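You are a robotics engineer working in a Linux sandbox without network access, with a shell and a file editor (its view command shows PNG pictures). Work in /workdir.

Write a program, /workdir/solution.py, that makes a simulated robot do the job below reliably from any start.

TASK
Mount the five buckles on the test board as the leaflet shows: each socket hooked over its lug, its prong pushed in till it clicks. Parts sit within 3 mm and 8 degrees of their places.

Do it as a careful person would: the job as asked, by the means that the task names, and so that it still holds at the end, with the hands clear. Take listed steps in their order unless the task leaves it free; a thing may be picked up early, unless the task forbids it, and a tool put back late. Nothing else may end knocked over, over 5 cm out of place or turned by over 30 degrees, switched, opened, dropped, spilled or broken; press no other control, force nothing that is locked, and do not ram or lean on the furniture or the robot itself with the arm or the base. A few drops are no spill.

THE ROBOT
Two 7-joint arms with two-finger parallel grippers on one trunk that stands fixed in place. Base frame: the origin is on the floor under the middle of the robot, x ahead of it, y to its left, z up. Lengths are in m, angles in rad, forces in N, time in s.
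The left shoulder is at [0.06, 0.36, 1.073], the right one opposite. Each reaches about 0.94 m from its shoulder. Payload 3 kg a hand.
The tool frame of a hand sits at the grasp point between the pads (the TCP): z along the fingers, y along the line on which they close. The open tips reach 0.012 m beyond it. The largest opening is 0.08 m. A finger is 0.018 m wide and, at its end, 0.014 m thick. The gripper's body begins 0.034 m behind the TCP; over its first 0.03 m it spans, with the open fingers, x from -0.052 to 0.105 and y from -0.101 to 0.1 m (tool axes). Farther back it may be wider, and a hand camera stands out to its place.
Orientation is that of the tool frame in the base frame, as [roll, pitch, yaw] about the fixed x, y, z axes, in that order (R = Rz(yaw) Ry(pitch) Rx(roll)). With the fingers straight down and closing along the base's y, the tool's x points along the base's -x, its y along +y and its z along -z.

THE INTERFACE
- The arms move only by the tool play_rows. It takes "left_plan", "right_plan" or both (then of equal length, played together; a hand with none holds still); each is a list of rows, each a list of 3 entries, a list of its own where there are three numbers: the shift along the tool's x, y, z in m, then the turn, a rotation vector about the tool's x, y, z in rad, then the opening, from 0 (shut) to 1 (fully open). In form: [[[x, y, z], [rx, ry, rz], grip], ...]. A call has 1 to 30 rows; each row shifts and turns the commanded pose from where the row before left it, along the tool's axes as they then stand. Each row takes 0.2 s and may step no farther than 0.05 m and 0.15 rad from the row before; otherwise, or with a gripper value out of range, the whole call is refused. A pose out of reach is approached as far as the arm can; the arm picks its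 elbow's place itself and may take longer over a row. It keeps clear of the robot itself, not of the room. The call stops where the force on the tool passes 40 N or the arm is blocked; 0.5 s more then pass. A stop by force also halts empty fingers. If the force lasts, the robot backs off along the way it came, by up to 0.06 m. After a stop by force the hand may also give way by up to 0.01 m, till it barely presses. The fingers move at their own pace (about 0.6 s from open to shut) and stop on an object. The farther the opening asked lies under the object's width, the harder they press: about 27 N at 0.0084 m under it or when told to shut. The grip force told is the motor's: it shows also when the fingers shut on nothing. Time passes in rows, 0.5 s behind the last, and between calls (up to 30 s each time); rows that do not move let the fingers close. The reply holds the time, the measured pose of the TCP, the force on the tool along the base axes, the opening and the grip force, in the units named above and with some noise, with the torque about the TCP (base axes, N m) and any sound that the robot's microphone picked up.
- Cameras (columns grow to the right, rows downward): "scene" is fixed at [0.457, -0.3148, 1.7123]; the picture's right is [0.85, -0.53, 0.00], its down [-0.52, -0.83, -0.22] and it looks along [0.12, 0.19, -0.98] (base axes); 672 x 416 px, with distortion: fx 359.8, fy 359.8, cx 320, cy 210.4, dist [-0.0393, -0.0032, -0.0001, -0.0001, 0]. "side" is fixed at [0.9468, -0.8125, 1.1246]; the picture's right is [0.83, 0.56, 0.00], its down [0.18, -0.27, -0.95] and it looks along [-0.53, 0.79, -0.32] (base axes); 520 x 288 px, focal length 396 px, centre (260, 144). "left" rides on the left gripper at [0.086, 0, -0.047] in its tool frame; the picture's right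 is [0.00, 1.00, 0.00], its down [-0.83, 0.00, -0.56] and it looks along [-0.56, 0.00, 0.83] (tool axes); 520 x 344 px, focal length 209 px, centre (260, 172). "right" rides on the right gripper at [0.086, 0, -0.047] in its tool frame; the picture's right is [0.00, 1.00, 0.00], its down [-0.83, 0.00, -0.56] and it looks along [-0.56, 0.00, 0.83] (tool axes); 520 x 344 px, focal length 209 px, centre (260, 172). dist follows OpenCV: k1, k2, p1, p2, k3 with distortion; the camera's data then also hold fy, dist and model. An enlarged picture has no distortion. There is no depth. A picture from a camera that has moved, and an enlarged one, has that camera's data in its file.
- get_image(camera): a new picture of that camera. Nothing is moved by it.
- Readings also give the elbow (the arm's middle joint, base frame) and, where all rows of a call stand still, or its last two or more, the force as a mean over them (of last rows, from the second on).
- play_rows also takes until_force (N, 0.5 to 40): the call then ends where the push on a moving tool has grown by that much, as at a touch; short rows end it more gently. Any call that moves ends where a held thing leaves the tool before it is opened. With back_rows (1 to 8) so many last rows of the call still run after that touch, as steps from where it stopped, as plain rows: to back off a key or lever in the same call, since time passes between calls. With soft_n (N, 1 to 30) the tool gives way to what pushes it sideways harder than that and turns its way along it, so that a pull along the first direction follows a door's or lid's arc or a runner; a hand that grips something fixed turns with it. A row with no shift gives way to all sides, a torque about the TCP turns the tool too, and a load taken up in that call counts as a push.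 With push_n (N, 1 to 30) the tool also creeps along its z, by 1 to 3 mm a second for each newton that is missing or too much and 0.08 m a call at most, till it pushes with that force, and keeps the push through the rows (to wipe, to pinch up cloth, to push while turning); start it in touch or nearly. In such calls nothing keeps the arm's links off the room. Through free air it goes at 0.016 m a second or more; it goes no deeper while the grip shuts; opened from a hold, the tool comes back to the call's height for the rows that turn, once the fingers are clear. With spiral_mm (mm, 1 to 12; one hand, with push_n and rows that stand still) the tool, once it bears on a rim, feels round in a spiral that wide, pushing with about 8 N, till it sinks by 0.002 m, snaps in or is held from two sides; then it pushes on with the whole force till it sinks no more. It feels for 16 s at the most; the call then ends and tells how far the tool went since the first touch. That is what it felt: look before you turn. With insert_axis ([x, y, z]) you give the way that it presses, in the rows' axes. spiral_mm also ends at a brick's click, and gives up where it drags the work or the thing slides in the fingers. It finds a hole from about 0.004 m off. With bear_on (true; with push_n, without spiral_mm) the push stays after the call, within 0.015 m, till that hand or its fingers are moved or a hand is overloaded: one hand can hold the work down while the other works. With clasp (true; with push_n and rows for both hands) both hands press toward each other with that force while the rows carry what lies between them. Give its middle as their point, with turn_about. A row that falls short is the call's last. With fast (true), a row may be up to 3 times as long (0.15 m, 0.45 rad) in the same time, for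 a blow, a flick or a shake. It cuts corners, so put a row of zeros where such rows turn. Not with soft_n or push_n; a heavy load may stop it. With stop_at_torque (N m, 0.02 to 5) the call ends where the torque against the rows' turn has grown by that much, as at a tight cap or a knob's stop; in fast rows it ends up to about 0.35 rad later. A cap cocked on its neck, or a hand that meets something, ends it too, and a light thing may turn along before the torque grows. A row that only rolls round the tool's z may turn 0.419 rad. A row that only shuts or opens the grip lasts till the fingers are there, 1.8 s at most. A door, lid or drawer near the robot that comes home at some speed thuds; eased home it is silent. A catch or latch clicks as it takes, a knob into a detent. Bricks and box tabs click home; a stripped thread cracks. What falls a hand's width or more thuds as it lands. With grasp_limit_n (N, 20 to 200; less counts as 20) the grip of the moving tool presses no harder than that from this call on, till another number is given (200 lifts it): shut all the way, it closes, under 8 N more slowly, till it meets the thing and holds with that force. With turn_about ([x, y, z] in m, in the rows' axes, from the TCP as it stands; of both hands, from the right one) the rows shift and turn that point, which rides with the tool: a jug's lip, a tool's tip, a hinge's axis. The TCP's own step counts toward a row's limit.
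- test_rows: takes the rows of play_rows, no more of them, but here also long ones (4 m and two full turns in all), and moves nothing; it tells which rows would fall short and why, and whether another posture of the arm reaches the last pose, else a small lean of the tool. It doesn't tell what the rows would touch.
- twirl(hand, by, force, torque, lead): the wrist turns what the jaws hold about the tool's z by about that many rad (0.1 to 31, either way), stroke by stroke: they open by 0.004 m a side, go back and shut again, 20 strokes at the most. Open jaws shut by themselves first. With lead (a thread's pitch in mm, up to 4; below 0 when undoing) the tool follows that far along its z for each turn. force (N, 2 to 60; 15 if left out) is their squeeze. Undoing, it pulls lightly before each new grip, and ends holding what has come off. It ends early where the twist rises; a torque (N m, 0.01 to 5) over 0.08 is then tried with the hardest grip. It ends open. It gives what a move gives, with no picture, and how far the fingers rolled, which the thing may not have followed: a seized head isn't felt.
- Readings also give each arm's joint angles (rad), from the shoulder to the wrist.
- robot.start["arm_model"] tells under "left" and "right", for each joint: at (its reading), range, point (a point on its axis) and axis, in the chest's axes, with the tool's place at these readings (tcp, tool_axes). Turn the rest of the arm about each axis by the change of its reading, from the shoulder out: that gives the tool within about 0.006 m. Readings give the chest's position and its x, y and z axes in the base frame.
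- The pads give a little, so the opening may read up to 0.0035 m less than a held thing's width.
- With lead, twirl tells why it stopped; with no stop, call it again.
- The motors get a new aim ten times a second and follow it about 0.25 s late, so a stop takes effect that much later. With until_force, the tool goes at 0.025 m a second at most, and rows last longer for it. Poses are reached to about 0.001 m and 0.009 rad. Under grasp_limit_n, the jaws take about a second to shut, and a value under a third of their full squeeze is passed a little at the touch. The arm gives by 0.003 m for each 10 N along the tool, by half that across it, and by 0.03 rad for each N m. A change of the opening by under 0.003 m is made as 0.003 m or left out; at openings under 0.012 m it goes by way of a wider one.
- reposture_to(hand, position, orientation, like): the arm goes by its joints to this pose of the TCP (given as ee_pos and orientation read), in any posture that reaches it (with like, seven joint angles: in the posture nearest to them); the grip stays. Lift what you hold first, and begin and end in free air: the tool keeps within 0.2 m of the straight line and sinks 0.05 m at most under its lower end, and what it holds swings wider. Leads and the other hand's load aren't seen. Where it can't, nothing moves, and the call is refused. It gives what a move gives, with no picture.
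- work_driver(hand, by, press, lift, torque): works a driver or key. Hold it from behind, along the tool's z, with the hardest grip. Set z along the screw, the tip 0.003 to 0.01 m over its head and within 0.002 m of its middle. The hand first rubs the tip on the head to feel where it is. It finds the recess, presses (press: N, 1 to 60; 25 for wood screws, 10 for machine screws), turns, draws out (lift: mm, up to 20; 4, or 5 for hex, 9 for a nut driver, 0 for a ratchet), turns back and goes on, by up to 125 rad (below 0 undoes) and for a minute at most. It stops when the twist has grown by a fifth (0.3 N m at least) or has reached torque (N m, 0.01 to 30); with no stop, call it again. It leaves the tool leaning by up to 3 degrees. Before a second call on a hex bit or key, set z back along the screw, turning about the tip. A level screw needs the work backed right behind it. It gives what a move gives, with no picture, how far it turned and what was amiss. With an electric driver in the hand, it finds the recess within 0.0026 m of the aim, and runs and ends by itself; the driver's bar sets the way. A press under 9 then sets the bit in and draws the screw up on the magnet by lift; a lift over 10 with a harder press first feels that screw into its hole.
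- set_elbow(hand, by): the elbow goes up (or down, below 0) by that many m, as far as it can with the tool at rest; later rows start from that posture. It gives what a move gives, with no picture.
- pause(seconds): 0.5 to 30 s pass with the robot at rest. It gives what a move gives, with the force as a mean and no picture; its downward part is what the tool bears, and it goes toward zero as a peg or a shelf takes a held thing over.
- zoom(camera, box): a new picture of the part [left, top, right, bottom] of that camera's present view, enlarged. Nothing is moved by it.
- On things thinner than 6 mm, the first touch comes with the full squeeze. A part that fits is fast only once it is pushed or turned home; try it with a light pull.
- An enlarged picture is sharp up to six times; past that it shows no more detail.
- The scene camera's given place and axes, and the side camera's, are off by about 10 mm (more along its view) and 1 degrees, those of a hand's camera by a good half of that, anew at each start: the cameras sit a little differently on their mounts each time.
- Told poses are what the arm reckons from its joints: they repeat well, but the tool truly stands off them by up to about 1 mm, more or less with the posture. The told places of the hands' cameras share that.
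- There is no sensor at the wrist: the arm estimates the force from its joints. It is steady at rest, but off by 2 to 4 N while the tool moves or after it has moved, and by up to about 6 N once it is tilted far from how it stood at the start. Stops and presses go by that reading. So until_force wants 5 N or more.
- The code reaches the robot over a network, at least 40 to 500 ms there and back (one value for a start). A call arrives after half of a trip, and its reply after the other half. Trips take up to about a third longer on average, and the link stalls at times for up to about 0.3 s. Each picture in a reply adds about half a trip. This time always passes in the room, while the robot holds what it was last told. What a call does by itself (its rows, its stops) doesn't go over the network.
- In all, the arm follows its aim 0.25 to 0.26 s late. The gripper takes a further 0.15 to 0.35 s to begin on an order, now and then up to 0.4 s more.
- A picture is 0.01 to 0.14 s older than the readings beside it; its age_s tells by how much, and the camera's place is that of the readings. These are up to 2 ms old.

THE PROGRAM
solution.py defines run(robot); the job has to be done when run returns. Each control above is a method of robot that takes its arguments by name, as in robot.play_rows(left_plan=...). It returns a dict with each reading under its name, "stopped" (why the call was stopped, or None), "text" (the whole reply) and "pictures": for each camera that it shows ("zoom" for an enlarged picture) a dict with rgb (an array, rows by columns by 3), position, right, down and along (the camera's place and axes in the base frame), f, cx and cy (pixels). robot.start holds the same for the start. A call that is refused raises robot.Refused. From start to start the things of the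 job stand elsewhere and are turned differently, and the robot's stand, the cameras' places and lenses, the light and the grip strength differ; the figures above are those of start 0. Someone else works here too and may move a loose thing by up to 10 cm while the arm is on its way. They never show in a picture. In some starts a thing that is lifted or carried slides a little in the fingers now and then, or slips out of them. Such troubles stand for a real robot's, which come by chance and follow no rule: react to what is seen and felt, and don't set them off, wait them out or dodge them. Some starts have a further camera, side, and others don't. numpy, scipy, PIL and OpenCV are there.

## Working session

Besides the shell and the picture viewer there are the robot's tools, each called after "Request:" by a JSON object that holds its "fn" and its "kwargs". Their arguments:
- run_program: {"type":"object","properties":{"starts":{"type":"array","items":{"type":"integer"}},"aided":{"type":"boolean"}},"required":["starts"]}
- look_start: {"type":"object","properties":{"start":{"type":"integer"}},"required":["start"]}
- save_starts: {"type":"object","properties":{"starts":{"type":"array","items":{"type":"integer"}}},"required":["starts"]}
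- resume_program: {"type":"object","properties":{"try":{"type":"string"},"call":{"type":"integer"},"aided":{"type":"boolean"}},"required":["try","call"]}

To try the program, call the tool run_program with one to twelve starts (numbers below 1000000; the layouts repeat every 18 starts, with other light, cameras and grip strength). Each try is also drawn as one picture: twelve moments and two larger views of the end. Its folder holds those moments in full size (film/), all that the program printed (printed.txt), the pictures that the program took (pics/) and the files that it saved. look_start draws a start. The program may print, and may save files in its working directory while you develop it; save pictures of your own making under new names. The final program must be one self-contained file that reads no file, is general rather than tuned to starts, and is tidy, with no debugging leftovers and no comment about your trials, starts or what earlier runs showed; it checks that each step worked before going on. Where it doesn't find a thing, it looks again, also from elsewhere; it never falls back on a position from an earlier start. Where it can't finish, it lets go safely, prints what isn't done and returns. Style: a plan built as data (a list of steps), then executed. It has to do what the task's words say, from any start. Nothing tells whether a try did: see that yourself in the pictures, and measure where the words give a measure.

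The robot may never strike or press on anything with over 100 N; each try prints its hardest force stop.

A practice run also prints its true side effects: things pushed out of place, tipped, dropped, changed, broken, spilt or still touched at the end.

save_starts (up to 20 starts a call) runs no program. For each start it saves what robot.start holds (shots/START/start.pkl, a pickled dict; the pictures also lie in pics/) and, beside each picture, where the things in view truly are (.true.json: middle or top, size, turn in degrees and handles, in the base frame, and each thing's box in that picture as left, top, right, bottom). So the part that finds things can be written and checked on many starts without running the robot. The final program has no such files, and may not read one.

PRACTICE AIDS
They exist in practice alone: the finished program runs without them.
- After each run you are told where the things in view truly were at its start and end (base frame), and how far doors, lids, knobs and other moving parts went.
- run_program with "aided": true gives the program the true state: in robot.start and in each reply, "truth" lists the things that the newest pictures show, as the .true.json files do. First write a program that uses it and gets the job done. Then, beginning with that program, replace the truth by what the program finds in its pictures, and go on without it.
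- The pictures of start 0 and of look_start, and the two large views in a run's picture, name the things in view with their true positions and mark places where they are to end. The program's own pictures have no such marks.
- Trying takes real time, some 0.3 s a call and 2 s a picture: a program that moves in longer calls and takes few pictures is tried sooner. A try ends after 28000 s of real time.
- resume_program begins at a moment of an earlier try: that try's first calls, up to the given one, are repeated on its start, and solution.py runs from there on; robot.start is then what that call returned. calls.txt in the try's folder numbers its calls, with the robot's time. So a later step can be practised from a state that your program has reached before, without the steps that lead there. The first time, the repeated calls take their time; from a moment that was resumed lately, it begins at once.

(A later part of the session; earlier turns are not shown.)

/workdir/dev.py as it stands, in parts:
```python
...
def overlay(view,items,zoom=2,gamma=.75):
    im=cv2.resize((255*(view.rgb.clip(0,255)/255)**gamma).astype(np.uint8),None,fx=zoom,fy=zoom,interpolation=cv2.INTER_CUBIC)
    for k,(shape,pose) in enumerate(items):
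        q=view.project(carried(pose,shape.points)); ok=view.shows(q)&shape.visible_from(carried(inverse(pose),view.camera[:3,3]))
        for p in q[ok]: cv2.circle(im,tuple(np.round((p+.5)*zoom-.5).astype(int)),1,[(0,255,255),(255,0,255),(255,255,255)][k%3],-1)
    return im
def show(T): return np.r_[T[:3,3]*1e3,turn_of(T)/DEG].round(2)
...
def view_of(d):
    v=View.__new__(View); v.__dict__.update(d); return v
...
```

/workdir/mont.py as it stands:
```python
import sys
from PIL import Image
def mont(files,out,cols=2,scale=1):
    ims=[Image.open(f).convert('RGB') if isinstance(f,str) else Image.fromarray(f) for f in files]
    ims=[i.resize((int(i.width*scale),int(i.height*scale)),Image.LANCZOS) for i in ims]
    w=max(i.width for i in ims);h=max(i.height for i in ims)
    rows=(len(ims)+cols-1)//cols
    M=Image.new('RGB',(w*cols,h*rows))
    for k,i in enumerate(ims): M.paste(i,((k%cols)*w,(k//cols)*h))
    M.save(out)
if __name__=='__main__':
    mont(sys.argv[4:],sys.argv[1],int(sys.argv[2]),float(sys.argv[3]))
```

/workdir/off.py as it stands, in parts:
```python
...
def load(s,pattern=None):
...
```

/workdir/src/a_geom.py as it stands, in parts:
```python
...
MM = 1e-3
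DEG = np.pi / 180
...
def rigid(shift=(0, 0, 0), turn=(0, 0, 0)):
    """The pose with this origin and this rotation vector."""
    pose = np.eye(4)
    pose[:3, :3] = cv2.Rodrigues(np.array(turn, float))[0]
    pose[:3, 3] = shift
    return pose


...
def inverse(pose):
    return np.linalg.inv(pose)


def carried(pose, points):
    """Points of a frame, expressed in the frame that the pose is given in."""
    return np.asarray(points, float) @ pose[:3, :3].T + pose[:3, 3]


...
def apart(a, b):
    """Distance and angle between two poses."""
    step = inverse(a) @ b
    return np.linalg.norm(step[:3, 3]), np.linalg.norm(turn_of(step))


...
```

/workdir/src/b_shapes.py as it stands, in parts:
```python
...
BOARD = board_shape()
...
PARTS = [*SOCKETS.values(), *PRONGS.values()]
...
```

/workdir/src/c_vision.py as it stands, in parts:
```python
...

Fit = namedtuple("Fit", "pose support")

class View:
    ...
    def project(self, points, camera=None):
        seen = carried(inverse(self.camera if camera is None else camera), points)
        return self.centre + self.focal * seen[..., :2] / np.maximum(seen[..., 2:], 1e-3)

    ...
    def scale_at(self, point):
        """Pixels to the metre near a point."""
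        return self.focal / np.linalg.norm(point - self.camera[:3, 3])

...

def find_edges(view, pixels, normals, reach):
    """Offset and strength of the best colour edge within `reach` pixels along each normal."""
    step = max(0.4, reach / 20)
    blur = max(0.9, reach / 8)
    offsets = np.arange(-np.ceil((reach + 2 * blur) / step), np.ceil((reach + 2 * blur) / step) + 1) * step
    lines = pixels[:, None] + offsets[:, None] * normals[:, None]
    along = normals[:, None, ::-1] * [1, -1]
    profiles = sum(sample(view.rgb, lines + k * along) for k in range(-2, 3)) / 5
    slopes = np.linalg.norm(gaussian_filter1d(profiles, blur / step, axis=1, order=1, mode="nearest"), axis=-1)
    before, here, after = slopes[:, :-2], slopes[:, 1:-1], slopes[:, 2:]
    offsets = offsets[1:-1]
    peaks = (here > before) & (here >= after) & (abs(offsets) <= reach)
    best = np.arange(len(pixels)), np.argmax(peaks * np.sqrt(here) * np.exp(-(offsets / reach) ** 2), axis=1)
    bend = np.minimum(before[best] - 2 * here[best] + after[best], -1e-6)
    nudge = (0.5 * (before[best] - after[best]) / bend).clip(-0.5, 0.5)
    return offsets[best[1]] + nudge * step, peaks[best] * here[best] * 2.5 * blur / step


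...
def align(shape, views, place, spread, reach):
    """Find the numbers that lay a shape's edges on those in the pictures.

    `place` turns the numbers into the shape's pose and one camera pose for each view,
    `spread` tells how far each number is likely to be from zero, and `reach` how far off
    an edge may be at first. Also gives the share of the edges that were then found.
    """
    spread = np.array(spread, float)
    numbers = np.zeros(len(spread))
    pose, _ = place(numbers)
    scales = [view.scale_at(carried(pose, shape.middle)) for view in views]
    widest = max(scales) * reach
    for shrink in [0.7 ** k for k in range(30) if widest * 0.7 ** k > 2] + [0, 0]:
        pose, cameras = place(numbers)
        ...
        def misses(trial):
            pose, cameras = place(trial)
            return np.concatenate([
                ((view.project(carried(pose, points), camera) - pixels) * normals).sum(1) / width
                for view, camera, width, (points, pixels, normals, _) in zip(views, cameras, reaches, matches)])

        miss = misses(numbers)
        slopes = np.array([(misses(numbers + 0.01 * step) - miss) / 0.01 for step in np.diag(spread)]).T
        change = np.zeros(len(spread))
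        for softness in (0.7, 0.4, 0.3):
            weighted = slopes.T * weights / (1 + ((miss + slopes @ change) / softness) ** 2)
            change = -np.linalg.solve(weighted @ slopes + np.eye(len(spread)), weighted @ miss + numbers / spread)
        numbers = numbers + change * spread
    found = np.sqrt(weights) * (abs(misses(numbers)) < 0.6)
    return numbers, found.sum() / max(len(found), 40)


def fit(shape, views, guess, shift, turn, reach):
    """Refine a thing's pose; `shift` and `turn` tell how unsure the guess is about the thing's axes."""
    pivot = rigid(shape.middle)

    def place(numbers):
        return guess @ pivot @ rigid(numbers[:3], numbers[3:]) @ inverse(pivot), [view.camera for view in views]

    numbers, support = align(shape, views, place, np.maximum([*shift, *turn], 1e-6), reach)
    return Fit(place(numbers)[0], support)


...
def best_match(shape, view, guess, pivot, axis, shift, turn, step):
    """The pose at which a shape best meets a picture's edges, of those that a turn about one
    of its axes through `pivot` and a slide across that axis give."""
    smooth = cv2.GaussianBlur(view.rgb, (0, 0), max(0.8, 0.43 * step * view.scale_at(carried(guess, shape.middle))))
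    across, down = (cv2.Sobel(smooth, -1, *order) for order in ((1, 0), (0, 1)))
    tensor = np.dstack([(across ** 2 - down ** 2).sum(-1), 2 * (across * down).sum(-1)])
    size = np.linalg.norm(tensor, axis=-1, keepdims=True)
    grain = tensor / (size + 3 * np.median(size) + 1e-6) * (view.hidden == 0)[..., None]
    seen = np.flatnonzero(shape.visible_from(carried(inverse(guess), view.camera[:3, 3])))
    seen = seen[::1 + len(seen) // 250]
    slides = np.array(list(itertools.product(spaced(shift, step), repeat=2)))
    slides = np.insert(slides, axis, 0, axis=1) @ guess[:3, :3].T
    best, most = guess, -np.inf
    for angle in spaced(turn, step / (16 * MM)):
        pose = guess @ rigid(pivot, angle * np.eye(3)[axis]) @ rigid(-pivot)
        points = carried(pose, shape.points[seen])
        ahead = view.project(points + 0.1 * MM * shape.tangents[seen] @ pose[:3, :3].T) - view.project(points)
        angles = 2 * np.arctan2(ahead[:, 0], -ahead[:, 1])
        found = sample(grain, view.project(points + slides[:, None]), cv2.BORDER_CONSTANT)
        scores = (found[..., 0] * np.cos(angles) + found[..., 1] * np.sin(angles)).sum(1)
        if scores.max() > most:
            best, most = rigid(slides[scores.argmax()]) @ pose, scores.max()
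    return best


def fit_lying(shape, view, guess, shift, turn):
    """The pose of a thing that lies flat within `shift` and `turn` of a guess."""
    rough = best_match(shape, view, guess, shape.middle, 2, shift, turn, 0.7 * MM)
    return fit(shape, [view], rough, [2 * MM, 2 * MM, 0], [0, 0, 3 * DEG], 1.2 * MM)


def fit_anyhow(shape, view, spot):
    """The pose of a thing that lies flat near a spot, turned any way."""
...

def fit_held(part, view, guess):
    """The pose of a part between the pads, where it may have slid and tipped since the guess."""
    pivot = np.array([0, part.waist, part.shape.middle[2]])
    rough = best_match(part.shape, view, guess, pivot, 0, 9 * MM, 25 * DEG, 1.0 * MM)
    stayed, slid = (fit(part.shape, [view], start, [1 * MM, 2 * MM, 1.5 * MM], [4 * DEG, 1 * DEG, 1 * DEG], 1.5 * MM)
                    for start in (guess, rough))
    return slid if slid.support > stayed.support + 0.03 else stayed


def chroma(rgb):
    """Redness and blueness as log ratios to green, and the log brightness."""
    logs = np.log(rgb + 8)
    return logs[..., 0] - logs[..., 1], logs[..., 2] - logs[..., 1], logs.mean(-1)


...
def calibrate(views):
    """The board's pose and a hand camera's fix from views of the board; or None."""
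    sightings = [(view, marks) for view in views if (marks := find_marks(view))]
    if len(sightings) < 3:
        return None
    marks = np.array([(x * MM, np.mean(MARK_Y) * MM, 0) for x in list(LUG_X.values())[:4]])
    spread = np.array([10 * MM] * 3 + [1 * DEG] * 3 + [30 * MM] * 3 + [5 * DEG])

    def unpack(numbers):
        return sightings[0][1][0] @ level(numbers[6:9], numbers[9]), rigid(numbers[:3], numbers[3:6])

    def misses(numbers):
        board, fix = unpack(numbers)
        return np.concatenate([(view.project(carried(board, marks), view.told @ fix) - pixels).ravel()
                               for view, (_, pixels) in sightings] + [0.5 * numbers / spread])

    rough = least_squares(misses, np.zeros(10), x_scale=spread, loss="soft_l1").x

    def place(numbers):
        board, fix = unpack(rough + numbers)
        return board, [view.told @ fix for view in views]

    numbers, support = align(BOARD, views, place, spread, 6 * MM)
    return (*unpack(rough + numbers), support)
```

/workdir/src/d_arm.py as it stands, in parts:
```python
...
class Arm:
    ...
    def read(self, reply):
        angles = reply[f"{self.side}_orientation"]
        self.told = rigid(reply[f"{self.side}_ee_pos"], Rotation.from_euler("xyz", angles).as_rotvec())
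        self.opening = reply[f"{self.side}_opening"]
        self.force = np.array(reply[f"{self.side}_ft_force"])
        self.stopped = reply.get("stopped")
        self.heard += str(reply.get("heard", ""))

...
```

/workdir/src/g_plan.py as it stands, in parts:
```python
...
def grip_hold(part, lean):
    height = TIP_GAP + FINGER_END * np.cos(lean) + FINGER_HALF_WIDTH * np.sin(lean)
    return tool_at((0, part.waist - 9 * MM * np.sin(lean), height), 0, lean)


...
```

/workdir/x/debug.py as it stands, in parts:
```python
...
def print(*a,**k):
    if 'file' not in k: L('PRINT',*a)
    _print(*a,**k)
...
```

View /workdir/tmp/p.png

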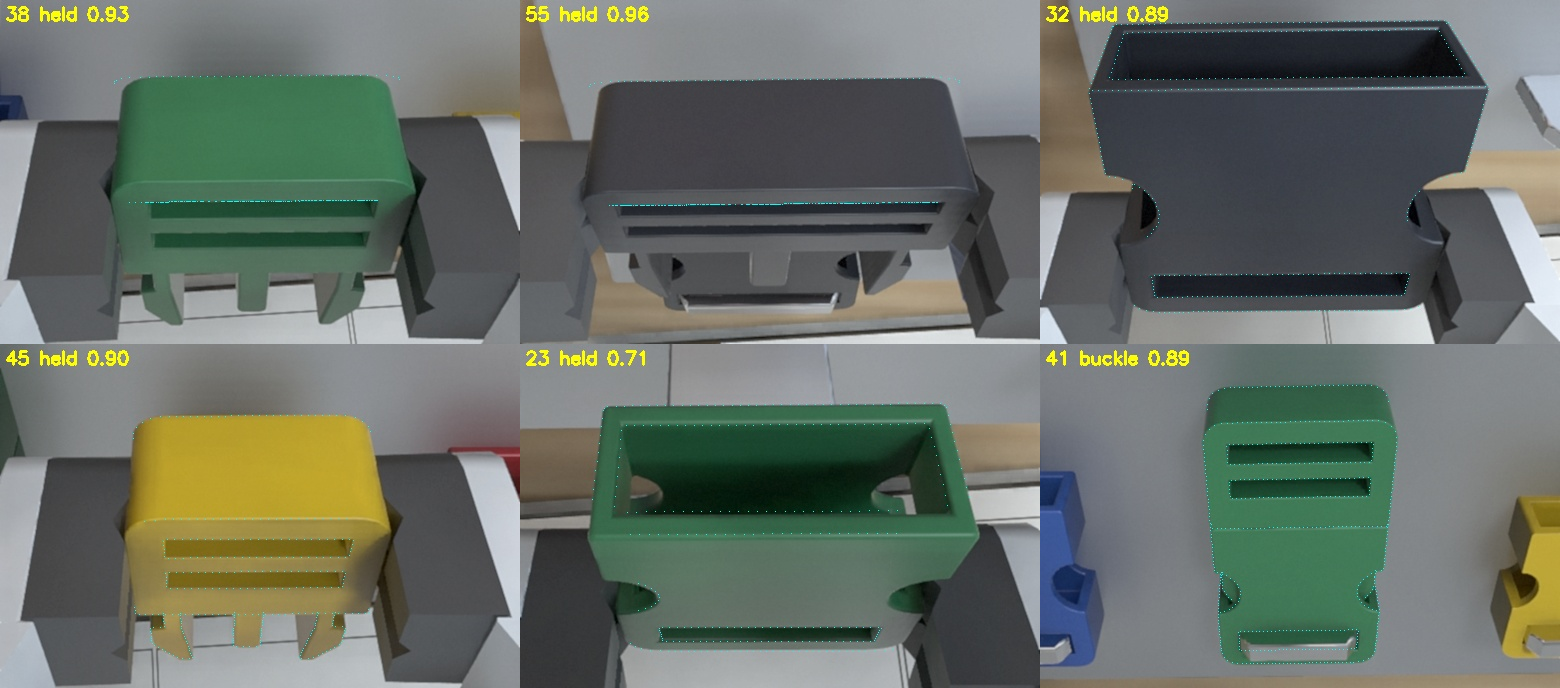

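```bash
cd /workdir && python3 - <<'EOF'
t=open('src/c_vision.py').read()
t=t.replace('''def find_edges(view''','''def shares(pixels, size):
    """Weights with which points that fall on the same spot of a picture count as one."""
    _, spot, counts = np.unique(np.floor(pixels / size) @ [1, 1e5], return_inverse=True, return_counts=True)
    return 1 / counts[spot]


def find_edges(view''')
t=t.replace('''    found = np.sqrt(weights) * (abs(misses(numbers)) < 0.6)
''','''    found = np.sqrt(weights) * (abs(misses(numbers)) < 0.6)
    found *= np.concatenate([shares(match[1], 0.4 * MM * scale) for match, scale in zip(matches, scales)])
''')
t=t.replace('''    smooth = cv2.GaussianBlur(view.rgb, (0, 0), max(0.8, 0.43 * step * view.scale_at(carried(guess, shape.middle))))
''','''    stride = step * view.scale_at(carried(guess, shape.middle))
    smooth = cv2.GaussianBlur(view.rgb, (0, 0), max(0.8, 0.43 * stride))
''')
t=t.replace('''        scores = (found[..., 0] * np.cos(angles) + found[..., 1] * np.sin(angles)).sum(1)
''','''        scores = (found[..., 0] * np.cos(angles) + found[..., 1] * np.sin(angles)) @ shares(view.project(points), stride)
''')
a=t.index('def fit_held'); b=t.index('def chroma')
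t=t[:a]+'''def fit_held(shape, view, tool, held):
    """The pose of a thing between the pads, where it may have slid and tipped since it was seen as `held`."""
    guess = tool @ held
    closing = np.argmax(abs(held[1, :3]))
    pivot = np.array([*inverse(held)[:2, 3], shape.middle[2]])
    rough = best_match(shape, view, guess, pivot, closing, 9 * MM, 25 * DEG, 1.0 * MM)
    across = np.eye(3)[closing]
    stayed, slid = (fit(shape, [view], start, (2 - across) * MM, (1 + 3 * across) * DEG, 1.5 * MM)
                    for start in (guess, rough))
    return slid if slid.support > stayed.support + 0.03 else stayed


'''+t[b:]
open('src/c_vision.py','w').write(t)
EOF
cat > t11.py <<'EOF'
from dev import *
P={p.name:p for p in PARTS}
for f in sys.argv[1:]:
  for tag,d,name,guess,pose,sup,n in pickle.load(open(f,'rb')):
    if name=='buckle': continue
    v=view_of(dict(d,rgb=d['rgb'].astype(np.float32))); part=P[name]
    if tag=='held':
        mount=rigid((.086,0,-.047),Rotation.from_matrix(np.array([[0,1,0],[-.83,0,-.56],[-.56,0,.83]]).T).as_rotvec())
        held=inverse(grip_hold(part,0)); r=fit_held(part.shape,v,guess@inverse(held),held)
    elif tag=='any': r=fit_anyhow(part.shape,v,guess)
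    else: r=fit_lying(part.shape,v,guess,14*MM,15*DEG)
    e=apart(pose,r.pose)
    if tag!='lying' or e[0]>5e-4 or r.support<.75: print(tag,n,name,'%.2f -> %.2f'%(sup,r.support),'diff %.1f'%(e[0]*1e3), show(inverse(guess)@r.pose) if tag=='held' else '')
EOF
python3 t11.py runs/011_start0/fits.pkl
```

```text
any 1 red socket 0.39 -> 0.35 diff 34.6 
any 2 red prong 0.91 -> 0.89 diff 0.0 
any 3 red socket 0.94 -> 0.74 diff 0.0 
any 4 yellow socket 0.38 -> 0.31 diff 3.9 
any 5 yellow prong 0.83 -> 0.78 diff 0.0 
any 6 yellow socket 0.83 -> 0.78 diff 0.0 
any 7 green socket 0.51 -> 0.38 diff 0.0 
any 8 green prong 0.97 -> 0.96 diff 0.0 
any 9 blue socket 0.85 -> 0.73 diff 0.0 
any 10 blue prong 0.19 -> 0.17 diff 0.2 
any 11 blue prong 0.98 -> 0.97 diff 0.0 
any 12 black socket 0.72 -> 0.70 diff 0.0 
any 13 black prong 0.20 -> 0.20 diff 0.0 
any 14 black prong 0.88 -> 0.88 diff 0.0 
any 15 green socket 0.88 -> 0.82 diff 0.0 
lying 16 green socket 0.88 -> 0.74 diff 0.0 
lying 19 green socket 0.95 -> 0.70 diff 0.0 
lying 20 green socket 0.79 -> 0.74 diff 0.0 
lying 21 green socket 0.77 -> 0.72 diff 0.0 
held 23 green socket 0.71 -> 0.70 diff 0.0 [-0.2   0.94  0.55  0.63  0.2   0.69]
held 26 yellow socket 0.91 -> 0.91 diff 0.0 [ 0.1  -0.24  0.46  0.09  0.1   0.27]
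held 29 red socket 0.83 -> 0.79 diff 1.2 [-0.41  0.92  0.31  0.61  0.1   0.48]
held 32 black socket 0.89 -> 0.89 diff 0.0 [ 0.79  1.81 -5.59  6.96  0.05  0.03]
held 35 blue socket 0.82 -> 0.82 diff 0.0 [0.26 1.46 0.11 0.35 0.19 0.24]
held 38 green prong 0.93 -> 0.79 diff 9.5 [-0.27 -0.63  0.77 -0.01 -0.04 -0.26]
held 45 yellow prong 0.90 -> 0.88 diff 0.0 [ 0.15 -0.49  0.39 -0.2  -0.07 -0.26]
held 50 red prong 0.78 -> 0.77 diff 0.0 [ 0.52 -0.82  0.39 -0.51 -0.16 -0.35]
held 55 black prong 0.96 -> 0.69 diff 7.5 [-0.17 -1.56 -4.79 -6.62 -0.16  0.49]
held 60 blue prong 0.80 -> 0.79 diff 0.0 [-0.78 -0.69  0.61  0.09  0.04 -0.29]
```

```bash
cd /workdir && python3 - <<'EOF'
t=open('src/c_vision.py').read()
t=t.replace('''Fit = namedtuple("Fit", "pose support")''','''# `support` is the share of a thing's edges that were found; `extent` counts edges that coincide only once.
Fit = namedtuple("Fit", "pose support extent")''')
t=t.replace('''    found *= np.concatenate([shares(match[1], 0.4 * MM * scale) for match, scale in zip(matches, scales)])
    return numbers, found.sum() / max(len(found), 40)
''','''    once = np.concatenate([shares(match[1], 0.4 * MM * scale) for match, scale in zip(matches, scales)])
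    return numbers, found.sum() / max(len(found), 40), found @ once / max(len(found), 40)
''')
t=t.replace("Also gives the share of the edges that were then found.","Also gives the support and the extent of the fit.")
t=t.replace('''    numbers, support = align(shape, views, place, np.maximum([*shift, *turn], 1e-6), reach)
    return Fit(place(numbers)[0], support)''','''    numbers, support, extent = align(shape, views, place, np.maximum([*shift, *turn], 1e-6), reach)
    return Fit(place(numbers)[0], support, extent)''')
t=t.replace("slid.support > stayed.support + 0.03","slid.extent > stayed.extent + 0.03")
t=t.replace("    numbers, support = align(BOARD","    numbers, support, _ = align(BOARD")
open('src/c_vision.py','w').write(t)
t=open('t11.py').read()
t=t.replace("P={","ims=[]\nP={").replace("    e=apart","    if tag=='held' and n in(55,38,29): ims.append(overlay(v,[(part.shape,r.pose)],1))\n    e=apart").replace("if tag!='lying' or","if tag=='held' or")+"mont(ims,'tmp/p.png',3,1)\n"
open('t11.py','w').write(t)
EOF
python3 t11.py runs/011_start0/fits.pkl
```

```text
any 1 red socket 0.39 -> 0.39 diff 0.0 
any 4 yellow socket 0.38 -> 0.37 diff 4.0 
any 7 green socket 0.51 -> 0.51 diff 0.0 
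any 10 blue prong 0.19 -> 0.19 diff 0.2 
any 12 black socket 0.72 -> 0.72 diff 0.0 
any 13 black prong 0.20 -> 0.20 diff 0.0 
held 23 green socket 0.71 -> 0.71 diff 0.0 [-0.2   0.94  0.55  0.63  0.2   0.69]
held 26 yellow socket 0.91 -> 0.91 diff 0.0 [ 0.1  -0.24  0.46  0.09  0.1   0.27]
held 29 red socket 0.83 -> 0.79 diff 1.2 [-0.41  0.92  0.31  0.61  0.1   0.48]
held 32 black socket 0.89 -> 0.89 diff 0.0 [ 0.79  1.81 -5.59  6.96  0.05  0.03]
held 35 blue socket 0.82 -> 0.82 diff 0.0 [0.26 1.46 0.11 0.35 0.19 0.24]
held 38 green prong 0.93 -> 0.80 diff 9.5 [-0.27 -0.63  0.77 -0.01 -0.04 -0.26]
held 45 yellow prong 0.90 -> 0.90 diff 0.0 [ 0.15 -0.49  0.39 -0.2  -0.07 -0.26]
held 50 red prong 0.78 -> 0.78 diff 0.0 [ 0.52 -0.82  0.39 -0.51 -0.16 -0.35]
held 55 black prong 0.96 -> 0.74 diff 7.5 [-0.17 -1.56 -4.79 -6.62 -0.16  0.49]
held 60 blue prong 0.80 -> 0.80 diff 0.0 [-0.78 -0.69  0.61  0.09  0.04 -0.29]
```

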